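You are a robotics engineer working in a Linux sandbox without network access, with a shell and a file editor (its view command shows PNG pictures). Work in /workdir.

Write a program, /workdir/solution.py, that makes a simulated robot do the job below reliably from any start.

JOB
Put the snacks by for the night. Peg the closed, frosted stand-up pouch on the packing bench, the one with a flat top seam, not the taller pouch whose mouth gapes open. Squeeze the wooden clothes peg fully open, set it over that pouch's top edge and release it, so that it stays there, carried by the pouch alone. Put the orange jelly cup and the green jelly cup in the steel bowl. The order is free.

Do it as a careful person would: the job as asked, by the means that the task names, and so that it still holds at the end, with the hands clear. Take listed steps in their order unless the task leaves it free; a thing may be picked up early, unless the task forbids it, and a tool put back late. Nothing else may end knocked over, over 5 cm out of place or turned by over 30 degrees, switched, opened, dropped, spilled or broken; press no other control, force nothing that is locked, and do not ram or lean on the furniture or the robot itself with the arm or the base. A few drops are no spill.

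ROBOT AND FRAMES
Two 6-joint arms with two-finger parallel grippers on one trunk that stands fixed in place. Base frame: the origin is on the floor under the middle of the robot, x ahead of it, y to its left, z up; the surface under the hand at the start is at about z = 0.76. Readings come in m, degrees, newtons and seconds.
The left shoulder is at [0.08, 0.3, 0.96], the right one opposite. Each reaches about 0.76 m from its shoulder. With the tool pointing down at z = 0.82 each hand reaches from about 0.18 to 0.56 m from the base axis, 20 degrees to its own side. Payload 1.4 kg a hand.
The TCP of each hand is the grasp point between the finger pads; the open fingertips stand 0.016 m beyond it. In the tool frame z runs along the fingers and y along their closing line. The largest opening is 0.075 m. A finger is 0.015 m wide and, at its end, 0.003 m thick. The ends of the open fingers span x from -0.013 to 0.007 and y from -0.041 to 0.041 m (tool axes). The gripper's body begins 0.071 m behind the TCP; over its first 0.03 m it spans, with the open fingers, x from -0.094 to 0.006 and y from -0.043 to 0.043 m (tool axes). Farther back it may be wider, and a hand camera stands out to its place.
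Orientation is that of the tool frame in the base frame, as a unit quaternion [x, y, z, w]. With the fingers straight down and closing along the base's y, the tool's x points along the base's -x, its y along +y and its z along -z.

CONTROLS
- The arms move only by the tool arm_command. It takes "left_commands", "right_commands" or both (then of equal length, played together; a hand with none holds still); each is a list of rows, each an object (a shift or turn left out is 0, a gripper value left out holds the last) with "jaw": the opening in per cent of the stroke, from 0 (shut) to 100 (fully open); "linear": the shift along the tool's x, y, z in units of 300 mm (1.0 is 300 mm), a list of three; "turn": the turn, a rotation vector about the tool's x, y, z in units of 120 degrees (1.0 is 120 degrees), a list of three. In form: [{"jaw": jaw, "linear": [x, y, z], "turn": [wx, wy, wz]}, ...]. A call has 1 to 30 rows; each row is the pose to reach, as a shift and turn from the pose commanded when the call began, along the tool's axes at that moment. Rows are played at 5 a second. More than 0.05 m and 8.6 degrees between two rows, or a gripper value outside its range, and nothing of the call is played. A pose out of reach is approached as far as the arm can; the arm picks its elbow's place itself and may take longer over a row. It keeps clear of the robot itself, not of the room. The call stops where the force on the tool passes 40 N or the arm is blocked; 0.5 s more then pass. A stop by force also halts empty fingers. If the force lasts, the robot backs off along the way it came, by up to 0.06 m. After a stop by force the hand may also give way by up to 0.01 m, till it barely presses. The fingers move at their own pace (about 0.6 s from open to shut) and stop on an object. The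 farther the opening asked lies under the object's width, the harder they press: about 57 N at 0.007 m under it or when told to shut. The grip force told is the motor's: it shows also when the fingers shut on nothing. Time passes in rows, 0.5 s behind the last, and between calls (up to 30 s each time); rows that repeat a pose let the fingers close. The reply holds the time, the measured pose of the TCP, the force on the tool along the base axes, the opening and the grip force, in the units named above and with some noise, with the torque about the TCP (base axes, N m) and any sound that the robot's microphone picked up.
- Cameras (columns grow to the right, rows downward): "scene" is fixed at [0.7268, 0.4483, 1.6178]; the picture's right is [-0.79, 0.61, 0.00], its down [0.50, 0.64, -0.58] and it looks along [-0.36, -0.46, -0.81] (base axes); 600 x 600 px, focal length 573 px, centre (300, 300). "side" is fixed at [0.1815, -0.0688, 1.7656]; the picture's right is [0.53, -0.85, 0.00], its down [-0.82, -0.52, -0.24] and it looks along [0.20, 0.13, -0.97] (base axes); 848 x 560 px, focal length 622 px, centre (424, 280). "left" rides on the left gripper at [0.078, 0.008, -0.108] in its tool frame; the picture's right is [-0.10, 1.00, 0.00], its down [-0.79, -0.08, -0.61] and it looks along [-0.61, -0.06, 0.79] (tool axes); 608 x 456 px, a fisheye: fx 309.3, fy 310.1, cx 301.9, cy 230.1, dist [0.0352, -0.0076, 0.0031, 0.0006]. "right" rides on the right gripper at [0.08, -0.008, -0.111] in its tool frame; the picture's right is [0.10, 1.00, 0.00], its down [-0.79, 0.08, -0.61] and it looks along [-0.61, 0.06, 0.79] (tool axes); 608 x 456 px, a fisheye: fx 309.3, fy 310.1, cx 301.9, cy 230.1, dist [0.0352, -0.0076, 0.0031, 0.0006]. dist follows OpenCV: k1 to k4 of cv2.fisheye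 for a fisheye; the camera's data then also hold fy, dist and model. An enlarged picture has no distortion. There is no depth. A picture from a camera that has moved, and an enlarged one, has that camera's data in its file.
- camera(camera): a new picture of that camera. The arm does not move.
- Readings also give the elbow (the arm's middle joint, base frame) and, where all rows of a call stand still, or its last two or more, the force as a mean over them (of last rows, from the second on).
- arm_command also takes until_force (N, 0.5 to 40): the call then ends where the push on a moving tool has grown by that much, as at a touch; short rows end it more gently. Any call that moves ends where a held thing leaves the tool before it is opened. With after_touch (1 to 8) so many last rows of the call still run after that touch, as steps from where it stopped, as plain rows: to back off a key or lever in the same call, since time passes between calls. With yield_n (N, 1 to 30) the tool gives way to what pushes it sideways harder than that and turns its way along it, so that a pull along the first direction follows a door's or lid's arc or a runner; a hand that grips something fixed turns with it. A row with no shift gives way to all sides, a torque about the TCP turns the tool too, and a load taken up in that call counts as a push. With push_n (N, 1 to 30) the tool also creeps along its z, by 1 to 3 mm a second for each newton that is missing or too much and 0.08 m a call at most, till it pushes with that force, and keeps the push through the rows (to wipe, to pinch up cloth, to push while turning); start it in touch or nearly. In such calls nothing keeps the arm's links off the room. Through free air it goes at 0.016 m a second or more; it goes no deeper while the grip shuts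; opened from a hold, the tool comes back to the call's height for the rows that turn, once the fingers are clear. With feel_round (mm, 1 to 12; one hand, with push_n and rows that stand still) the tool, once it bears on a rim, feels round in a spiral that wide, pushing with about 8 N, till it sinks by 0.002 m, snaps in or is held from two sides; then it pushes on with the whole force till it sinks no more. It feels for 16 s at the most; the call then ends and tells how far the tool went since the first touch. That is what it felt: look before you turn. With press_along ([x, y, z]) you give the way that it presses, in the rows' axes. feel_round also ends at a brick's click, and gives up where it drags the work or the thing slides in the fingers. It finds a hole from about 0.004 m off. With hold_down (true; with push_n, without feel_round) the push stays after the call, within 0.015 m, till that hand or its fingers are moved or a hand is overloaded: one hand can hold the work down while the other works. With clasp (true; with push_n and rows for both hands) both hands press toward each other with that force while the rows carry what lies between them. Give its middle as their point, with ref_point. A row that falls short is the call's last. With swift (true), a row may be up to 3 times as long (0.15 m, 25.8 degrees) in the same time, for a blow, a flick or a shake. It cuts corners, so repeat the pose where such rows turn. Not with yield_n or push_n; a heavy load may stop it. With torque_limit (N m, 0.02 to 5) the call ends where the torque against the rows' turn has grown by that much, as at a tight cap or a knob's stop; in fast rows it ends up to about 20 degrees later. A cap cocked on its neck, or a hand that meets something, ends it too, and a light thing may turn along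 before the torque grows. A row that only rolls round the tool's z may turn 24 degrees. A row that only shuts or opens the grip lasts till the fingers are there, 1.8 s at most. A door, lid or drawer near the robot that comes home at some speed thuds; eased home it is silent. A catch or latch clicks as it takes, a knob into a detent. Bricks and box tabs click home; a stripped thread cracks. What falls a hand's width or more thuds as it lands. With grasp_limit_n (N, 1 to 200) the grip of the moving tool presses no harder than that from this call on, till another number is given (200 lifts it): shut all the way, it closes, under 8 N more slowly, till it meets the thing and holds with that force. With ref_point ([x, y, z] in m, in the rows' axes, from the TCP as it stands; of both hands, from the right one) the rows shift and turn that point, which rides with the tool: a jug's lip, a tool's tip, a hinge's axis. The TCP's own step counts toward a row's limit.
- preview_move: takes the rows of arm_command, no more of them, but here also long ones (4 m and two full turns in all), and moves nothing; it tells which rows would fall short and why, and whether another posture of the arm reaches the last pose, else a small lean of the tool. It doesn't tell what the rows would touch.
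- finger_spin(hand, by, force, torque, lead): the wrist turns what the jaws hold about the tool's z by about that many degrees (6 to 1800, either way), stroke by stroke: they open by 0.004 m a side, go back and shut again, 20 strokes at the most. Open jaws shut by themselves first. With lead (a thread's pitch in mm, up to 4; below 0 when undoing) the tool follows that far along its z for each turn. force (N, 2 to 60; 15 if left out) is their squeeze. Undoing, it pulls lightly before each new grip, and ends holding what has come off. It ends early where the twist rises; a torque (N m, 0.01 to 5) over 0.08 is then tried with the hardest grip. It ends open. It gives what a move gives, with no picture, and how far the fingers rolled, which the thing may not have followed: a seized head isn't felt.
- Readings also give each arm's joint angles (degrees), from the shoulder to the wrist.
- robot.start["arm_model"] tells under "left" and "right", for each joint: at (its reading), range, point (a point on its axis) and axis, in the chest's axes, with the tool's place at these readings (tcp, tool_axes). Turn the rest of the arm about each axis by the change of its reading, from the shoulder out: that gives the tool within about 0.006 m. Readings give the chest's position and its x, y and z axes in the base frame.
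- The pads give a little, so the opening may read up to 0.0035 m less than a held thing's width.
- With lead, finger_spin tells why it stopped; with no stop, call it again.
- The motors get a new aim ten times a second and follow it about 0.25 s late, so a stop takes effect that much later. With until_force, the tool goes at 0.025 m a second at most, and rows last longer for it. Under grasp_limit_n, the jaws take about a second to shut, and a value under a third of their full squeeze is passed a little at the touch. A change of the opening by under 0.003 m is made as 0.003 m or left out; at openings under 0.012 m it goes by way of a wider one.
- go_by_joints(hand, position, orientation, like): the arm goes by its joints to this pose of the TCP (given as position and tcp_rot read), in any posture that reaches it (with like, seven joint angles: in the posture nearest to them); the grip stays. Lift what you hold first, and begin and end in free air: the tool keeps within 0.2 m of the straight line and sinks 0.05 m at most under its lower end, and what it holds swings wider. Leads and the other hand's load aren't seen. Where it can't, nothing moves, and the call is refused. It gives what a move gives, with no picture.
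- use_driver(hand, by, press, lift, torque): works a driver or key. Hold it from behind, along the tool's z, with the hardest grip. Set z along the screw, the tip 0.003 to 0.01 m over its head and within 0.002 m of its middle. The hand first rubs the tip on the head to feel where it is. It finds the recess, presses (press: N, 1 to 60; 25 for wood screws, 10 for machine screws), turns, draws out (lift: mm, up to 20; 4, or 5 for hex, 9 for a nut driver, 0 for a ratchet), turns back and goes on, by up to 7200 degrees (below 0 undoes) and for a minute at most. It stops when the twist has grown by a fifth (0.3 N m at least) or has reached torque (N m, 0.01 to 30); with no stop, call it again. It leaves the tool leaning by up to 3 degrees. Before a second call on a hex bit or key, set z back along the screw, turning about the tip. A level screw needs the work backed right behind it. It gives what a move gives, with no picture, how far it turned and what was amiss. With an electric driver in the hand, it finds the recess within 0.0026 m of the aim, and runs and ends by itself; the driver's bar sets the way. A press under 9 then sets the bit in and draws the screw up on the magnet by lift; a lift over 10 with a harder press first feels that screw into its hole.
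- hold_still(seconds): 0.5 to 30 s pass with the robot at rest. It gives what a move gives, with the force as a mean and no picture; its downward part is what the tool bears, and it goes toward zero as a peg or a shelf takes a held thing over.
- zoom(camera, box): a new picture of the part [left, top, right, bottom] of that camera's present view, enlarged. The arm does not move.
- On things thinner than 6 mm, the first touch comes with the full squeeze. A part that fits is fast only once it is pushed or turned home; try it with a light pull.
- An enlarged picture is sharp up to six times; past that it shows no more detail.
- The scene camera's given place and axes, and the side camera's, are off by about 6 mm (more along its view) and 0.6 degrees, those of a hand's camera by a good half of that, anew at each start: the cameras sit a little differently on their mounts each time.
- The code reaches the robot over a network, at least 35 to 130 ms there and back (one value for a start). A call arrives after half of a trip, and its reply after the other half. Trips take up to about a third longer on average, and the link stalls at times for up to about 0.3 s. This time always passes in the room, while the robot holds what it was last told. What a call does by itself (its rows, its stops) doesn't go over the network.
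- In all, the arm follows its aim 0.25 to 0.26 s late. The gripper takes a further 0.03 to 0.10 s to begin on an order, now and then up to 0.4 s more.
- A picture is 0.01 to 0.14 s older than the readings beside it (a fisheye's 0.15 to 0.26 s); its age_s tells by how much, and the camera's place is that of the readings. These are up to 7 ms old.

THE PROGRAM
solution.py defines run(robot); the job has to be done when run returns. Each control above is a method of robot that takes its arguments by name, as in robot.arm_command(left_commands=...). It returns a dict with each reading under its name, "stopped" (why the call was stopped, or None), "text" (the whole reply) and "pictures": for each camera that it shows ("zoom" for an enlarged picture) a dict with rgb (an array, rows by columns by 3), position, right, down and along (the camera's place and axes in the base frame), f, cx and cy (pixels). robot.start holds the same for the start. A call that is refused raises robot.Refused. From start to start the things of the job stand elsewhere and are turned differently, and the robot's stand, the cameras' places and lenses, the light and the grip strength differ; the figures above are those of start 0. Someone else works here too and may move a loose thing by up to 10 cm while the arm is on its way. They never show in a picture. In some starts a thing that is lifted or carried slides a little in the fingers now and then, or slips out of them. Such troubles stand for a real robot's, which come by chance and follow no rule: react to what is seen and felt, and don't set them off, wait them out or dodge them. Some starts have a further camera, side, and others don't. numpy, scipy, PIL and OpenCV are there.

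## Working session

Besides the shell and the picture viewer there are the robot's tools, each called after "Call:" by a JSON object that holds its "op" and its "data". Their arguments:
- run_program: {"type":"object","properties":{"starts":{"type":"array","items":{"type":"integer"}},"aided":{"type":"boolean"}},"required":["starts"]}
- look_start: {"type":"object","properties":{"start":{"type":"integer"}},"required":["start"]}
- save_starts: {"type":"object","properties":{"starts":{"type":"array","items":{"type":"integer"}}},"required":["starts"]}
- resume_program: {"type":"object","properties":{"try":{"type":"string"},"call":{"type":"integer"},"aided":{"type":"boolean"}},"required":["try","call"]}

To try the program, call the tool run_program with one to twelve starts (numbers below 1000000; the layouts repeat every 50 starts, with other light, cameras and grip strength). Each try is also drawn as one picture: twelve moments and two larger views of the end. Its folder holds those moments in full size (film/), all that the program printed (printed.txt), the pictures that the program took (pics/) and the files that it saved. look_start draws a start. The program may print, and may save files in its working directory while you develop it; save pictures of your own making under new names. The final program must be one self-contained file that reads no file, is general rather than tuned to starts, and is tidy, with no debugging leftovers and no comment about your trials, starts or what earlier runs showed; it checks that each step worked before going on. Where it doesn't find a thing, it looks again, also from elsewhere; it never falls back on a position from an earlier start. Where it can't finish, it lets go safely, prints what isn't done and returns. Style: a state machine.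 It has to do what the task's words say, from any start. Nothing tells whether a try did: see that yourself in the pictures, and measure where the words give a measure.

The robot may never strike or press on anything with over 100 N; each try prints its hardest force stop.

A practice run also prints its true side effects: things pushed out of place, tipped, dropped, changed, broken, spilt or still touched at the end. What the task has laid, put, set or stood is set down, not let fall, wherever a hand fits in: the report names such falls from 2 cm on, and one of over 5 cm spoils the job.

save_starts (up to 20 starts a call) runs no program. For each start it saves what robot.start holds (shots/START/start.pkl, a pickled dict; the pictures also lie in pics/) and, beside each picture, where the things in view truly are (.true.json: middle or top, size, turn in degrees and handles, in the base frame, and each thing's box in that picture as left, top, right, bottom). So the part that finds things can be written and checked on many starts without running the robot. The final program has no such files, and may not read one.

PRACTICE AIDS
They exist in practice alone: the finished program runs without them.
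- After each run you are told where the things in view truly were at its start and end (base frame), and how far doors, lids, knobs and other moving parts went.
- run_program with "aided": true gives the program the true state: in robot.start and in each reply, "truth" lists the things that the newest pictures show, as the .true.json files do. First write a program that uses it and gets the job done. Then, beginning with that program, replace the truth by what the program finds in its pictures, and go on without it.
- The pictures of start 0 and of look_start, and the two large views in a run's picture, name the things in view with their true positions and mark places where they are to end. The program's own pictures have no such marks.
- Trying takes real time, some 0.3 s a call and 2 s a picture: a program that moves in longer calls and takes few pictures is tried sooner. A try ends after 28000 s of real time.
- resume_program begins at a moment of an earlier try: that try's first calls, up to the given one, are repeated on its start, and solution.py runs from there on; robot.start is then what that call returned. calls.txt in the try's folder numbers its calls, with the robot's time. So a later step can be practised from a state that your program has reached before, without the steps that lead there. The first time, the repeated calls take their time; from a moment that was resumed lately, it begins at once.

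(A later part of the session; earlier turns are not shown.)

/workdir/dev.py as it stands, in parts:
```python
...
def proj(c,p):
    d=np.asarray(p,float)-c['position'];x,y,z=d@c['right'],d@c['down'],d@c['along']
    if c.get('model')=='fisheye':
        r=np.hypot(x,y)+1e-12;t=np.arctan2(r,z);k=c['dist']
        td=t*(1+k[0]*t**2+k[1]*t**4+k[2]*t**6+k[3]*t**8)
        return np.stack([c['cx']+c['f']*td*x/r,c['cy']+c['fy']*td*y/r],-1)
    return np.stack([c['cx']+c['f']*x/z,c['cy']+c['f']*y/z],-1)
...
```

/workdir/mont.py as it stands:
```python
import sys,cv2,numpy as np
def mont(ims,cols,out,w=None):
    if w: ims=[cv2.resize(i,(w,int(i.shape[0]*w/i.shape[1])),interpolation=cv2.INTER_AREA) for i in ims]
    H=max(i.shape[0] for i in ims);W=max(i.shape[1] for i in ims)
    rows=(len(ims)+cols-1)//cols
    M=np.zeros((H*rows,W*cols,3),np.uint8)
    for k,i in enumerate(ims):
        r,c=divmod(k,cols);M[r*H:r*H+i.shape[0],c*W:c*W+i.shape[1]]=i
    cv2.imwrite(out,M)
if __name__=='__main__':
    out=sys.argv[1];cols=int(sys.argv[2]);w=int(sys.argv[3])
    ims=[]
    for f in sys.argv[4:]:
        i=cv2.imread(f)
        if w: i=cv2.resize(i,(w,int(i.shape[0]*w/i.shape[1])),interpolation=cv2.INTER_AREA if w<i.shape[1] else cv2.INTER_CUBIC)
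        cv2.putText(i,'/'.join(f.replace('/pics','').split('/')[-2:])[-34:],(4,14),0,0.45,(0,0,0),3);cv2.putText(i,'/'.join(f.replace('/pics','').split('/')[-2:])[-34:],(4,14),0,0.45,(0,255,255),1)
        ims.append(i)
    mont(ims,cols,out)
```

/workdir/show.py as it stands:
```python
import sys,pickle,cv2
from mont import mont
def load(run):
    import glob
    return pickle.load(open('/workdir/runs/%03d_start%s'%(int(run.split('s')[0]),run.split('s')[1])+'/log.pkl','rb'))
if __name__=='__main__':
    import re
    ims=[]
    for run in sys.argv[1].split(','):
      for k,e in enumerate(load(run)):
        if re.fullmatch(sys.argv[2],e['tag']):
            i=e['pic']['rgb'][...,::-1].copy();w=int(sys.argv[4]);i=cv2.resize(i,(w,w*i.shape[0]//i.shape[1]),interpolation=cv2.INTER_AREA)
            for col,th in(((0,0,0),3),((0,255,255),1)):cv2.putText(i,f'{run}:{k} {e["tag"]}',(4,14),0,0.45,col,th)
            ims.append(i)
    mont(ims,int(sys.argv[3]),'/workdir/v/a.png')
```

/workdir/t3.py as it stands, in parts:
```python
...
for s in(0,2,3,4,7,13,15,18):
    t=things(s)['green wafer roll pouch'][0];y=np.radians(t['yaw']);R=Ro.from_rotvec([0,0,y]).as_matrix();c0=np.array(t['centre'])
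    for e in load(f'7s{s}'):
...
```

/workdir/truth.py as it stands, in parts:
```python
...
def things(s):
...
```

View /workdir/v/a.png

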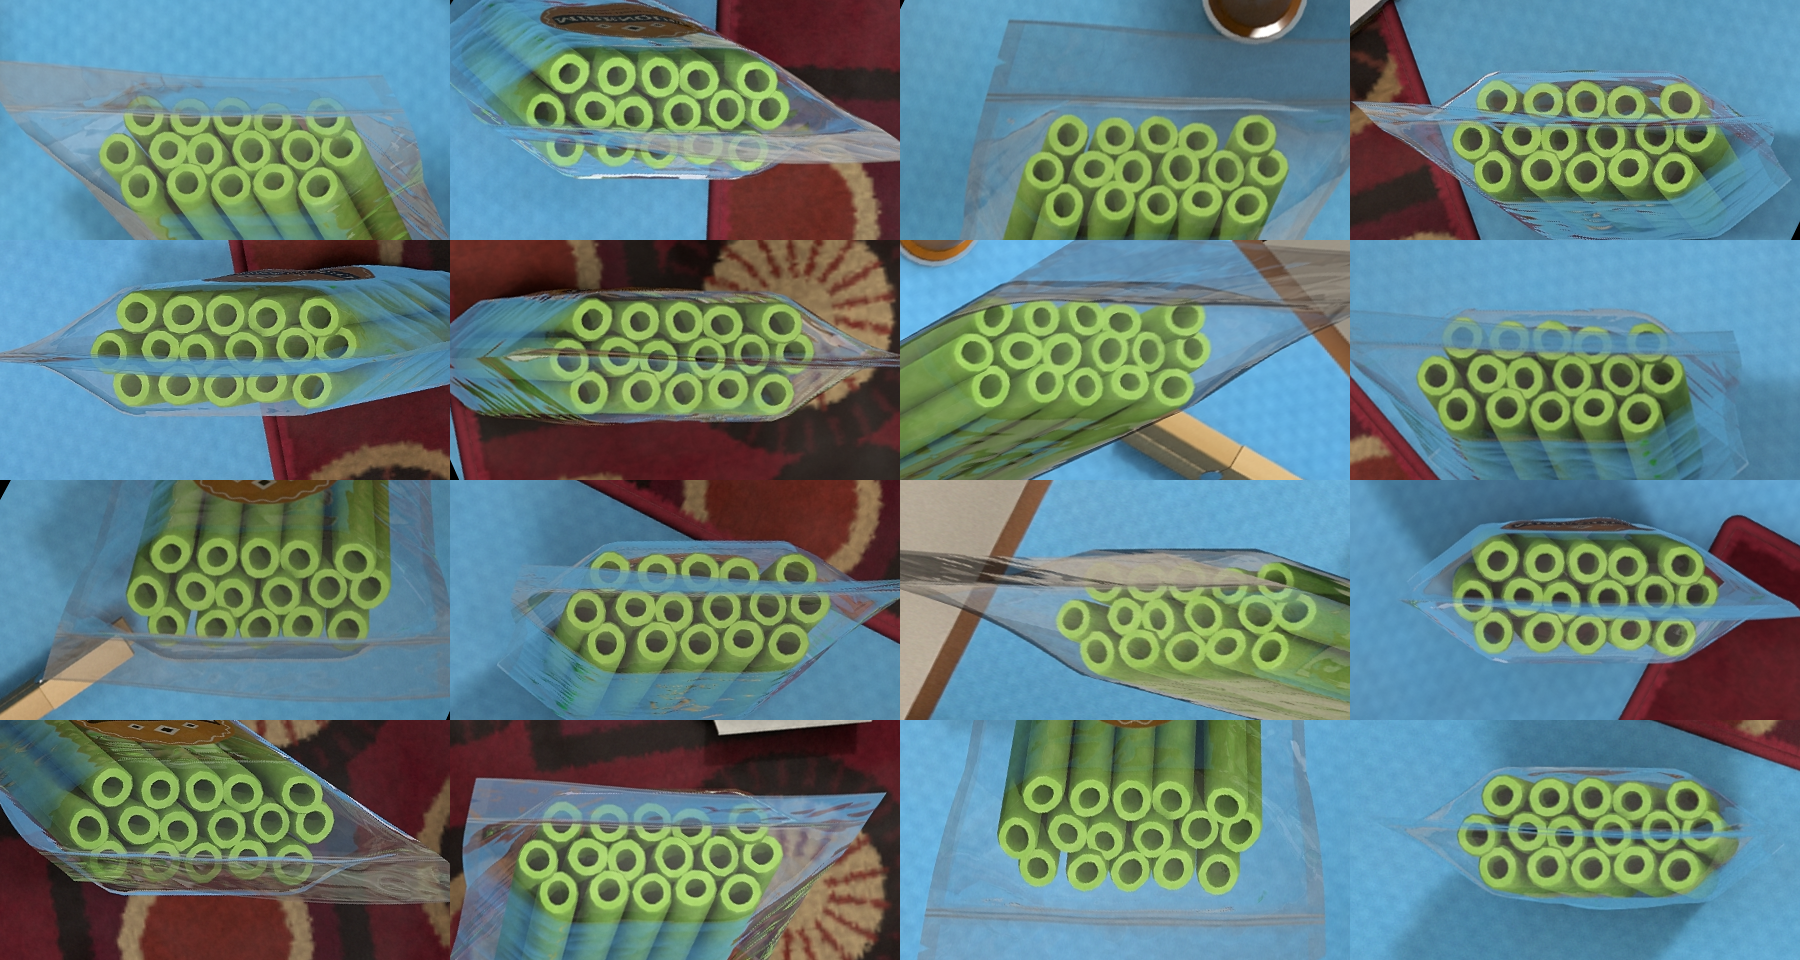

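```bash
cd /workdir; cat > t4.py <<'E'
from show import load
from dev import *;from truth import *;from mont import mont
from scipy.optimize import least_squares
px=np.array([(1503,795),(1549,797),(1591,796),(1631,800),(1686,800),(1478,833),(1526,832),(1563,835),(1611,833),(1660,830),(1701,831),(1497,868),(1546,869),(1590,868),(1633,865),(1678,870)])
M=np.c_[(px-[1589,833])/3000,np.zeros(16)]
S=0.00025
a,b=np.meshgrid(np.arange(-26,27),np.arange(-26,27));r=np.hypot(a,b)*S*1000
W=((r<3.1)|((r>3.9)&(r<6.0))).astype(np.float32);K=np.where(r<3.1,-1/(r<3.1).sum(),1/((r>3.9)&(r<6)).sum())*W;K=K.astype(np.float32)
def resp(c,F,p,R,hw,hh):
    a,b=np.meshgrid(np.arange(-hw,hw+1),np.arange(-hh,hh+1))
    uv=proj(c,np.stack([a*S,b*S,0*a],-1)@R.T+p).astype(np.float32)
    I=cv2.remap(F,uv[...,0],uv[...,1],cv2.INTER_LINEAR)
    w=W/W.sum();m=cv2.filter2D(I,-1,w);sd=np.sqrt(np.maximum(cv2.filter2D(I*I,-1,w)-m*m,0)+9)
    return cv2.filter2D(I,-1,K)/sd/2.2
V=[]
for s in(0,2,3,4,7,13,15,18):
    t=things(s)['green wafer roll pouch'][0];R=Ro.from_rotvec([0,0,np.radians(t['yaw'])]).as_matrix();c0=np.array(t['centre'])+[0,0,0.03]
    for e in load(f'7s{s}'):
        if e['tag']!='pouch':continue
        c=e['pic'];f=c['rgb'].astype(np.float32);F=f[...,1]-0.6*f[...,2]
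        Q=resp(c,F,c0,R,300,200);T=0
        for m in M:
            i,j=np.round(m[:2]/S).astype(int);T=T+cv2.dilate(Q,np.ones((5,5)))[200+j-100:200+j+101,300+i-100:300+i+101]
        j,i=np.unravel_index(T.argmax(),T.shape)
        V.append(dict(c=c,F=F,R0=R,p0=c0,x=np.r_[R@[(i-100)*S,(j-100)*S,0],0,0,0]))
for it in range(3):
    for v in V:
        R=Ro.from_rotvec(v['x'][3:]).as_matrix()@v['R0'];p=v['p0']+v['x'][:3];v['uv']=[];v['w']=[]
        for m in M:
            Q=resp(v['c'],v['F'],p+R@m,R,40,40)[28:53,28:53];Q=cv2.resize(Q,None,fx=5,fy=5,interpolation=cv2.INTER_CUBIC)
            j,i=np.unravel_index(Q.argmax(),Q.shape);v['uv'].append(proj(v['c'],p+R@(m+[(i-62)*S/5,(j-62)*S/5,0])));v['w'].append(Q.max())
    def res(x):
        Mm=x[:48].reshape(16,3);out=[Mm[:,2].mean()*1e5*np.ones(1),Mm[:,:2].mean(0)*1e5]
        for k,v in enumerate(V):
            y=x[48+6*k:54+6*k];R=Ro.from_rotvec(y[3:]).as_matrix()@v['R0'];p=v['p0']+y[:3]
            sc=np.linalg.norm(p-v['c']['position'])/v['c']['f']
            out+=[((proj(v['c'],Mm@R.T+p)-v['uv'])*sc/0.0001*(np.array(v['w'])>0.6)[:,None]).ravel(),y[:3]/0.01,y[3:]/0.007]
        return np.concatenate(out)
    r=least_squares(res,np.r_[M.ravel(),np.concatenate([v['x'] for v in V])],loss='soft_l1',x_scale=0.001,max_nfev=25)
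    M=r.x[:48].reshape(16,3)
    for k,v in enumerate(V):v['x']=r.x[48+6*k:54+6*k]
    print('rms',np.sqrt(np.mean(r.fun**2)),np.median(np.abs(r.fun)))
print(np.round(M*1000,1).tolist());print(np.round([v['w'] for v in V],2).mean(1))
D=np.array([np.r_[v['R0'].T@v['x'][:3]*1000,np.degrees(v['x'][3:])] for v in V]);print(D.mean(0),D.std(0))
pickle.dump((M,V),open('rings.pkl','wb'))
ims=[]
for v in V:
    R=Ro.from_rotvec(v['x'][3:]).as_matrix()@v['R0'];p=v['p0']+v['x'][:3];d=R.T@(v['c']['position']-p);d/=np.linalg.norm(d)
    if abs(d[1])<0.25:continue
    a,b=np.meshgrid(np.arange(-75,75,1/4),np.arange(70,-5,-1/4))
    uv=proj(v['c'],np.stack([a/1000,0*a,b/1000],-1)@R.T+p).astype(np.float32);im=cv2.remap(v['c']['rgb'][...,::-1],uv[...,0],uv[...,1],cv2.INTER_LINEAR)
    for z in(40,50,60): im[(70-z)*4,::6]=(0,0,255)
    for x in(-65,0,65): im[::6,(x+75)*4]=(0,0,255)
    cv2.putText(im,str(d.round(2)),(5,290),0,0.5,(0,255,255));ims.append(im)
mont(ims,3,'v/a.png')
E
python3 t4.py
```

```text
rms 1.330748421595493 0.5252057200576683
rms 1.1205431648864779 0.44272663542057605
rms 1.1253109221600897 0.5481999863445514
[[-29.7, -12.5, -1.3], [-14.0, -11.7, -0.8], [0.3, -11.7, 0.0], [13.5, -10.7, -1.3], [32.0, -11.0, 1.3], [-38.0, 0.7, 0.1], [-21.2, -0.3, -0.3], [-8.6, 1.3, 0.7], [7.2, 0.4, 1.0], [23.2, -0.8, -1.3], [36.8, -1.2, -0.2], [-31.1, 11.5, -0.8], [-14.5, 11.3, 1.1], [0.1, 11.8, 0.2], [14.5, 10.5, 0.8], [29.4, 12.3, 0.7]]
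[0.8275 0.835  0.9325 0.8819 0.7369 0.91   0.8781 0.8594 0.8706 0.8162 0.8188 0.89   0.8656 0.8606 0.9312 0.9275]
[ 1.8588  1.3069  0.5139  0.0149 -0.0872  0.0202] [6.6864 6.0218 6.6669 0.2335 0.5836 0.3174]
```

View /workdir/v/a.png

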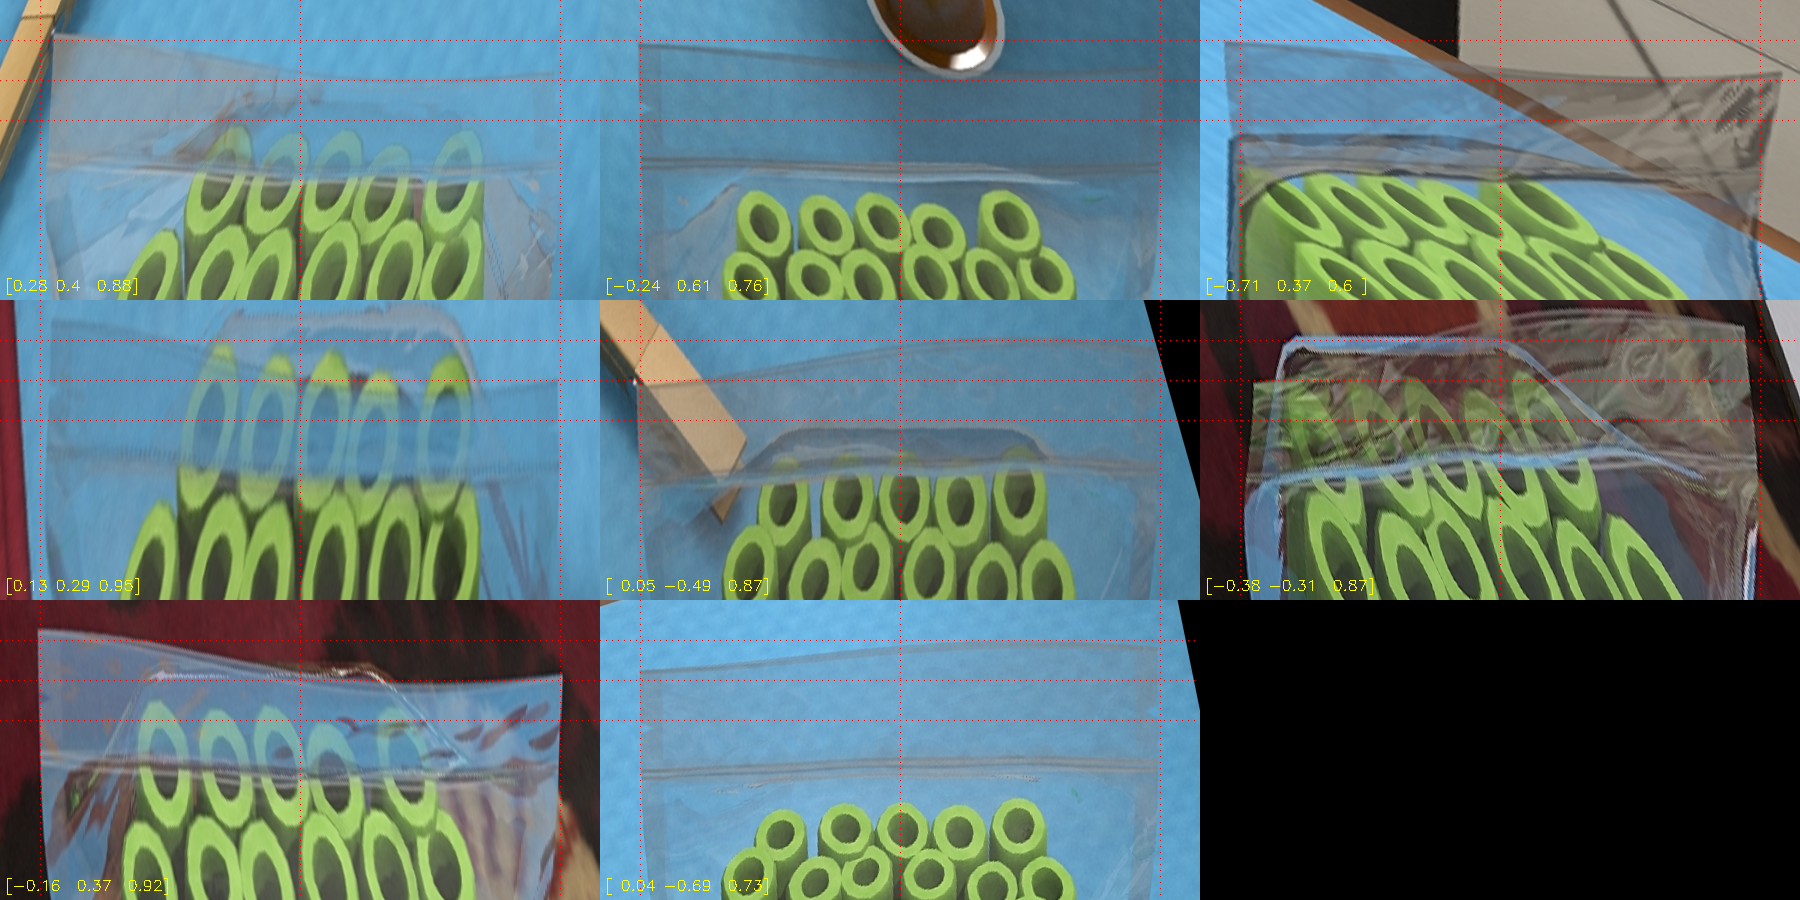

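```bash
cd /workdir; python3 - <<'E'
from show import load
from mont import mont
import cv2
ims=[]
for tag in('peg','cup'):
  for s in(0,2,3,4,7,13,15,18):
    for e in load(f'7s{s}'):
        if e['tag']==tag:
            i=e['pic']['rgb'][...,::-1];H,W=i.shape[:2];r=int(H*0.33)
            if tag=='cup' and s not in(2,13,15,7):continue
            ims.append(cv2.resize(i[H//2-r:H//2+r,W//2-r:W//2+r],(280,280),interpolation=cv2.INTER_AREA))
mont(ims,6,'v/a.png')
E
```

```text
(no output)
```

View /workdir/v/a.png

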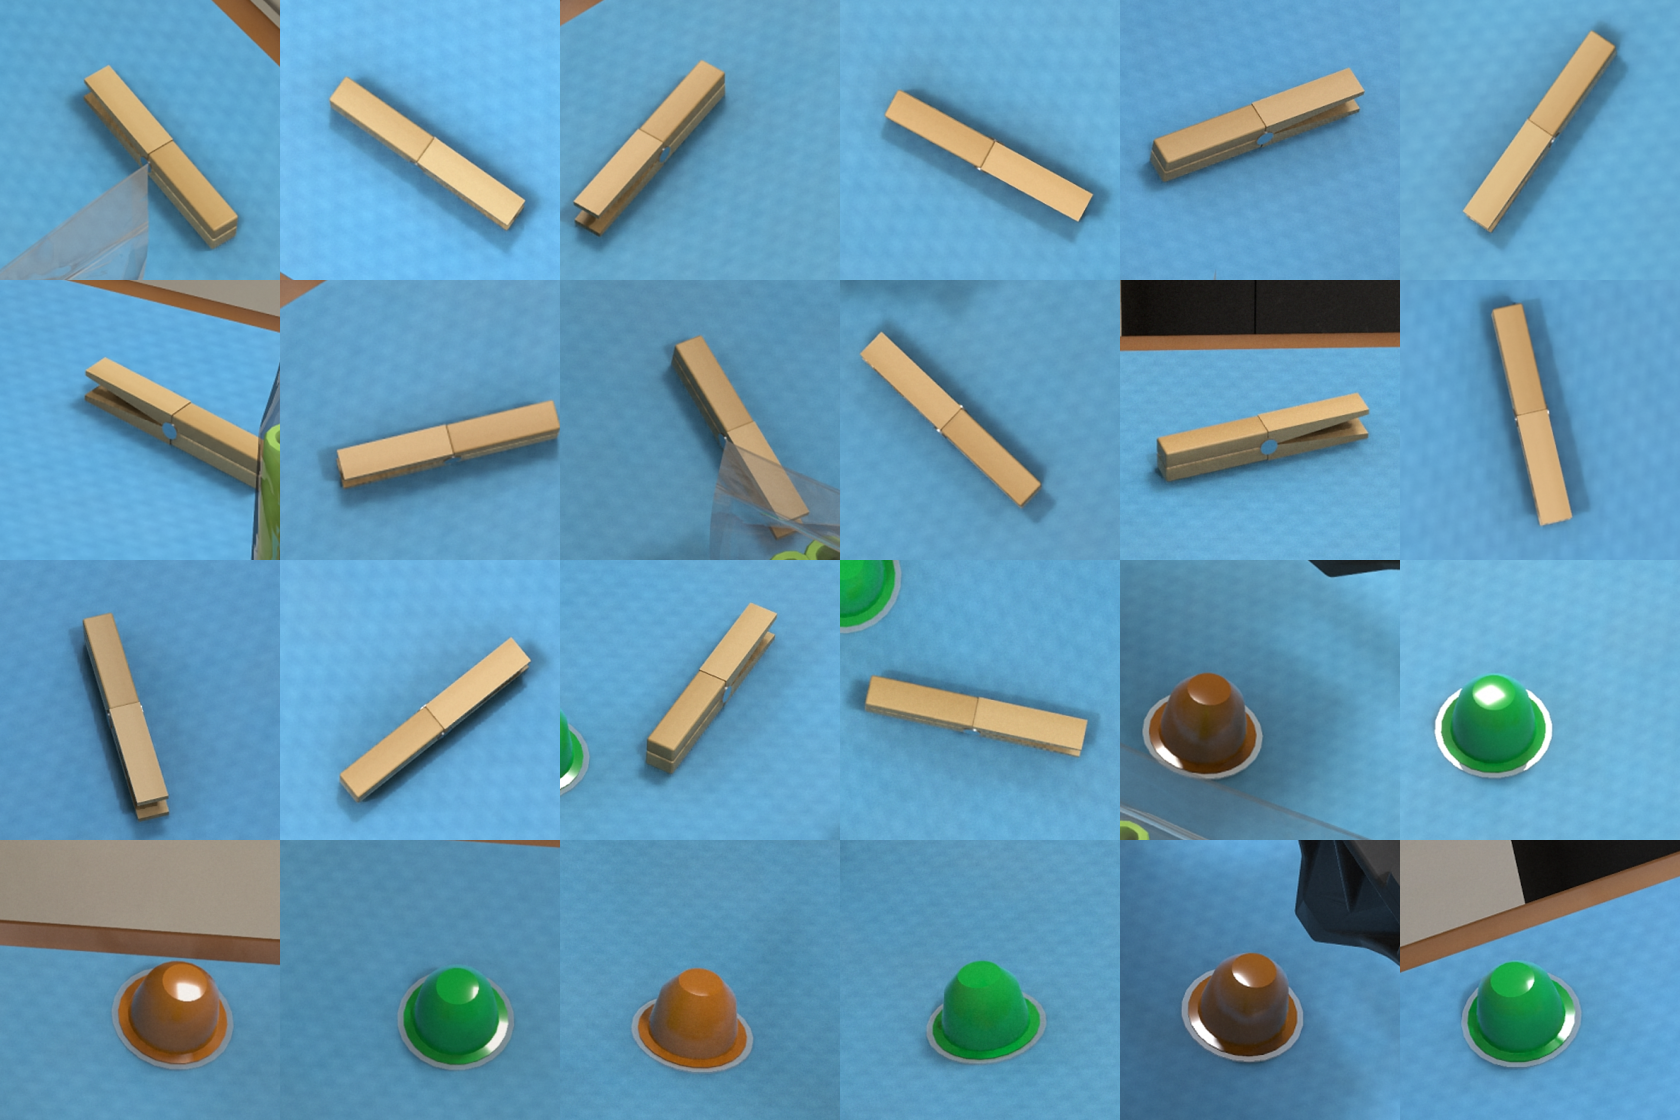

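```bash
cd /workdir; ls -la; cat kin.py; cat dev.py; cat show.py; cat truth.py; cat mont.py
```

```text
total 45756
drwxr-xr-x  8 agent agent     4096 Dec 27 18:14 .
drwxr-xr-x 22 root  root      4096 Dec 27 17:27 ..
drwxr-xr-x  2 agent agent     4096 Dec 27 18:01 __pycache__
-rw-r--r--  1 agent agent     3648 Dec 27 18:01 dev.py
-rw-r--r--  1 agent agent     1953 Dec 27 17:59 kin.py
-rw-r--r--  1 agent agent      949 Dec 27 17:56 mont.py
drwxr-xr-x  2 agent agent     4096 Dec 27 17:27 pics
-rw-r--r--  1 agent agent 46779768 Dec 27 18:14 rings.pkl
drwxr-xr-x 16 agent agent     4096 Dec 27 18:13 runs
drwxr-xr-x 22 agent agent     4096 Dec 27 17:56 shots
-rw-r--r--  1 agent agent      699 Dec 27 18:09 show.py
-rw-r--r--  1 agent agent      444 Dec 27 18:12 solution.py
drwxr-xr-x  3 agent agent     4096 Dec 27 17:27 start0
-rw-r--r--  1 agent agent     1197 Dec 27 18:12 t1.py
-rw-r--r--  1 agent agent     1357 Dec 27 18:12 t2.py
-rw-r--r--  1 agent agent      604 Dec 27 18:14 t3.py
-rw-r--r--  1 agent agent     3505 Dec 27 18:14 t4.py
-rw-r--r--  1 agent agent      304 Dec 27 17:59 truth.py
drwxr-xr-x  2 agent agent     4096 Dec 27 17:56 v
import numpy as np
from scipy.spatial.transform import Rotation as Ro
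SIDE={'left':1.0,'right':-1.0}
UPPER,FORE,FORE_BEND=0.264,np.hypot(0.245,0.06),np.degrees(np.arctan2(0.06,0.245))
WRIST,CRANK,HAND=0.074,0.044,0.1663
LIMITS=np.array([[-148,173],[-88,118],[2,175],[-88,88],[2,178],[-118,118]],float)
def ik(hand,p,R):
    s=SIDE[hand]
    p=np.asarray(p,float);x,z=R[...,0],R[...,2]
    w=p-CRANK*x-HAND*z-[0.06,0.3*s,0.96]
    yaw=np.arctan2(w[...,1],w[...,0])
    out=np.stack([np.cos(yaw),np.sin(yaw),0*yaw],-1);n=np.stack([-np.sin(yaw),np.cos(yaw),0*yaw],-1)
    zr,zn,zz=(z*out).sum(-1),(z*n).sum(-1),z[...,2]
    pitch=np.arctan2(-zz,zr)
    r=np.hypot(w[...,0],w[...,1])-0.02-WRIST*np.cos(pitch);h=w[...,2]+WRIST*np.sin(pitch)
    span=np.hypot(r,h)
    bend=np.arccos(np.clip((span**2-UPPER**2-FORE**2)/(2*UPPER*FORE),-1,1))
    q2=np.degrees(np.arctan2(r,h)-np.arctan2(FORE*np.sin(bend),UPPER+FORE*np.cos(bend)))
    q4=np.degrees(bend)+FORE_BEND
    q5=np.degrees(pitch)+90-q2-q4
    q6=90+s*np.degrees(np.arcsin(np.clip(zn,-1,1)))
    x0=-np.sin(pitch)[...,None]*out-np.cos(pitch)[...,None]*np.array([0,0,1.])
    q7=-s*np.degrees(np.arctan2((np.cross(x0,x)*z).sum(-1),(x0*x).sum(-1)))
    q=np.stack([-s*np.degrees(yaw),q2,q4,q5,q6,q7],-1)
    return q,UPPER+FORE-span
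def fk(hand,q):
    s=SIDE[hand];q=np.radians(q)
    Rz=lambda a:Ro.from_rotvec([0,0,a]).as_matrix();Ry=lambda a:Ro.from_rotvec([0,a,0]).as_matrix();Rx=lambda a:Ro.from_rotvec([a,0,0]).as_matrix()
    R=Rz(-s*q[0]);p=np.array([0.06,0.3*s,0.96])+R@[0.02,0,0];pts=[p]
    R=R@Ry(q[1]);p=p+R@[0,0,UPPER];pts.append(p)
    R=R@Ry(q[2]-np.pi/2);p=p+R@[0.245,0,0.06];pts.append(p)
    R=R@Ry(q[3]);p=p+R@[WRIST,0,0];pts.append(p)
    R=R@Rz(s*(q[4]-np.pi/2))@Rx(-s*q[5])@np.array([[0,0,1],[0,1,0],[-1,0,0.]])
    return p+R@[CRANK,0,HAND],R,pts
def margin(hand,p,R):
    q,sl=ik(hand,p,R)
    m=np.minimum(q-LIMITS[:,0],LIMITS[:,1]-q).min(-1)
    return np.minimum(m,sl*1000)
import numpy as np, cv2, pickle
from kin import *
from scipy.spatial.transform import Slerp
np.set_printoptions(precision=4,suppress=True,linewidth=200)
def proj(c,p):
    d=np.asarray(p,float)-c['position'];x,y,z=d@c['right'],d@c['down'],d@c['along']
    if c.get('model')=='fisheye':
        r=np.hypot(x,y)+1e-12;t=np.arctan2(r,z);k=c['dist']
        td=t*(1+k[0]*t**2+k[1]*t**4+k[2]*t**6+k[3]*t**8)
        return np.stack([c['cx']+c['f']*td*x/r,c['cy']+c['fy']*td*y/r],-1)
    return np.stack([c['cx']+c['f']*x/z,c['cy']+c['f']*y/z],-1)
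def frame(z,x):
    z=np.array(z,float);z/=np.linalg.norm(z);x=np.array(x,float);x-=z*(x@z);x/=np.linalg.norm(x)
    return np.stack([x,np.cross(z,x),z],1)
class Rig:
    def __init__(s,robot):
        s.r=robot;s.last=robot.start;s.cmd={h:s.pose(h) for h in SIDE};s.log=[];s.truth=robot.start.get('truth')
    def pose(s,h):
        return np.array(s.last[h+'_position']),Ro.from_quat(s.last[h+'_tcp_rot']).as_matrix()
    def rows(s,h,poses,jaw=None,**kw):
        for i in range(0,len(poses),30):
            p0,R0=s.cmd[h];rows=[]
            for p,R in poses[i:i+30]:
                row={'linear':(R0.T@(p-p0)/0.3).tolist(),'turn':(Ro.from_matrix(R0.T@R).as_rotvec(degrees=True)/120).tolist()}
                if jaw is not None: row['jaw']=jaw
                rows.append(row)
            s.last=s.r.arm_command(**{h+'_commands':rows},**kw)
            s.cmd[h]=(p,R)
            if s.last['stopped']:
                print('STOP',s.last['stopped']);s.cmd[h]=s.pose(h);return False
        return True
    def line(s,h,p,R=None,step=0.04,jaw=None,**kw):
        p0,R0=s.cmd[h];R=R0 if R is None else R;p=np.array(p,float)
        rv=Ro.from_matrix(R0.T@R).as_rotvec()
        n=max(1,int(np.ceil(max(np.linalg.norm(p-p0)/step,np.degrees(np.linalg.norm(rv))/7))))
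        return s.rows(h,[(p0+(p-p0)*t,R0@Ro.from_rotvec(rv*t).as_matrix()) for t in np.arange(1,n+1)/n],jaw,**kw)
    def joints(s,h,p,R,jaw=None):
        q0=ik(h,*s.cmd[h])[0];q1,sl=ik(h,p,R)
        if margin(h,p,R)<0: print('UNREACH',q1,sl)
        n=1
        while True:
            P=[fk(h,q0+(q1-q0)*t)[:2] for t in np.arange(n+1)/n]
            if all(np.linalg.norm(a[0]-b[0])<0.04 and Ro.from_matrix(a[1].T@b[1]).magnitude()<np.radians(7.5) for a,b in zip(P,P[1:])):break
            n+=1
        return s.rows(h,P[1:],jaw)
    def settle(s,h,p,R,n=4,tol=0.001,v=False):
        for i in range(n):
            pm,Rm=s.pose(h);e=p-pm;w=Ro.from_matrix(R@Rm.T)
            if v: print('  settle',e*1000,w.as_rotvec(degrees=True))
            if np.linalg.norm(e)<tol and w.magnitude()<0.01: break
            s.line(h,s.cmd[h][0]+e,w.as_matrix()@s.cmd[h][1])
    def grip(s,h,jaw,n=1,**kw):
        s.rows(h,[s.cmd[h]]*n,jaw,**kw);return s.last[h+'_width']
    def keep(s,r,c,tag):
        s.truth=r.get('truth',s.truth)
        s.log.append(dict(tag=tag,pic=c,truth=r.get('truth'),read={k:v for k,v in s.last.items() if k not in('pictures','text','truth')}))
        return c
    def cam(s,c,tag=''):
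        r=s.r.camera(camera=c);return s.keep(r,r['pictures'][c],tag)
    def zoom(s,cam,box,tag=''):
        r=s.r.zoom(camera=cam,box=[int(b) for b in box]);return s.keep(r,r['pictures']['zoom'],tag)
    def zat(s,cam,p,rad,tag=''):
        c=s.r.start['pictures'].get(cam) if cam in('scene','side') else s.cam(cam,tag+'full')
        u,v=proj(c,p);r=rad*c['f']/np.linalg.norm(np.array(p)-c['position']);H,W=c['rgb'].shape[:2]
        return s.zoom(cam,[max(0,u-r),max(0,v-r),min(W,u+r),min(H,v+r)],tag)
    def thing(s,n): return [t for t in s.truth if t['name']==n]
    def save(s): pickle.dump(s.log,open('log.pkl','wb'))
import sys,pickle,cv2
from mont import mont
def load(run):
    import glob
    return pickle.load(open('/workdir/runs/%03d_start%s'%(int(run.split('s')[0]),run.split('s')[1])+'/log.pkl','rb'))
if __name__=='__main__':
    import re
    ims=[]
    for run in sys.argv[1].split(','):
      for k,e in enumerate(load(run)):
        if re.fullmatch(sys.argv[2],e['tag']):
            i=e['pic']['rgb'][...,::-1].copy();w=int(sys.argv[4]);i=cv2.resize(i,(w,w*i.shape[0]//i.shape[1]),interpolation=cv2.INTER_AREA)
            for col,th in(((0,0,0),3),((0,255,255),1)):cv2.putText(i,f'{run}:{k} {e["tag"]}',(4,14),0,0.45,col,th)
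            ims.append(i)
    mont(ims,int(sys.argv[3]),'/workdir/v/a.png')
import json,glob,numpy as np
def things(s):
    th={}
    for f in glob.glob(f'/workdir/shots/{s}/pics/*.true.json'):
        for t in json.load(open(f))['things']:
            th[(t['name'],tuple(t['centre']))]=t
    o={}
    for (n,c),t in sorted(th.items()): o.setdefault(n,[]).append(t)
    return o
import sys,cv2,numpy as np
def mont(ims,cols,out,w=None):
    if w: ims=[cv2.resize(i,(w,int(i.shape[0]*w/i.shape[1])),interpolation=cv2.INTER_AREA) for i in ims]
    H=max(i.shape[0] for i in ims);W=max(i.shape[1] for i in ims)
    rows=(len(ims)+cols-1)//cols
    M=np.zeros((H*rows,W*cols,3),np.uint8)
    for k,i in enumerate(ims):
        r,c=divmod(k,cols);M[r*H:r*H+i.shape[0],c*W:c*W+i.shape[1]]=i
    cv2.imwrite(out,M)
if __name__=='__main__':
    out=sys.argv[1];cols=int(sys.argv[2]);w=int(sys.argv[3])
    ims=[]
    for f in sys.argv[4:]:
        i=cv2.imread(f)
        if w: i=cv2.resize(i,(w,int(i.shape[0]*w/i.shape[1])),interpolation=cv2.INTER_AREA if w<i.shape[1] else cv2.INTER_CUBIC)
        cv2.putText(i,'/'.join(f.replace('/pics','').split('/')[-2:])[-34:],(4,14),0,0.45,(0,0,0),3);cv2.putText(i,'/'.join(f.replace('/pics','').split('/')[-2:])[-34:],(4,14),0,0.45,(0,255,255),1)
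        ims.append(i)
    mont(ims,cols,out)
```

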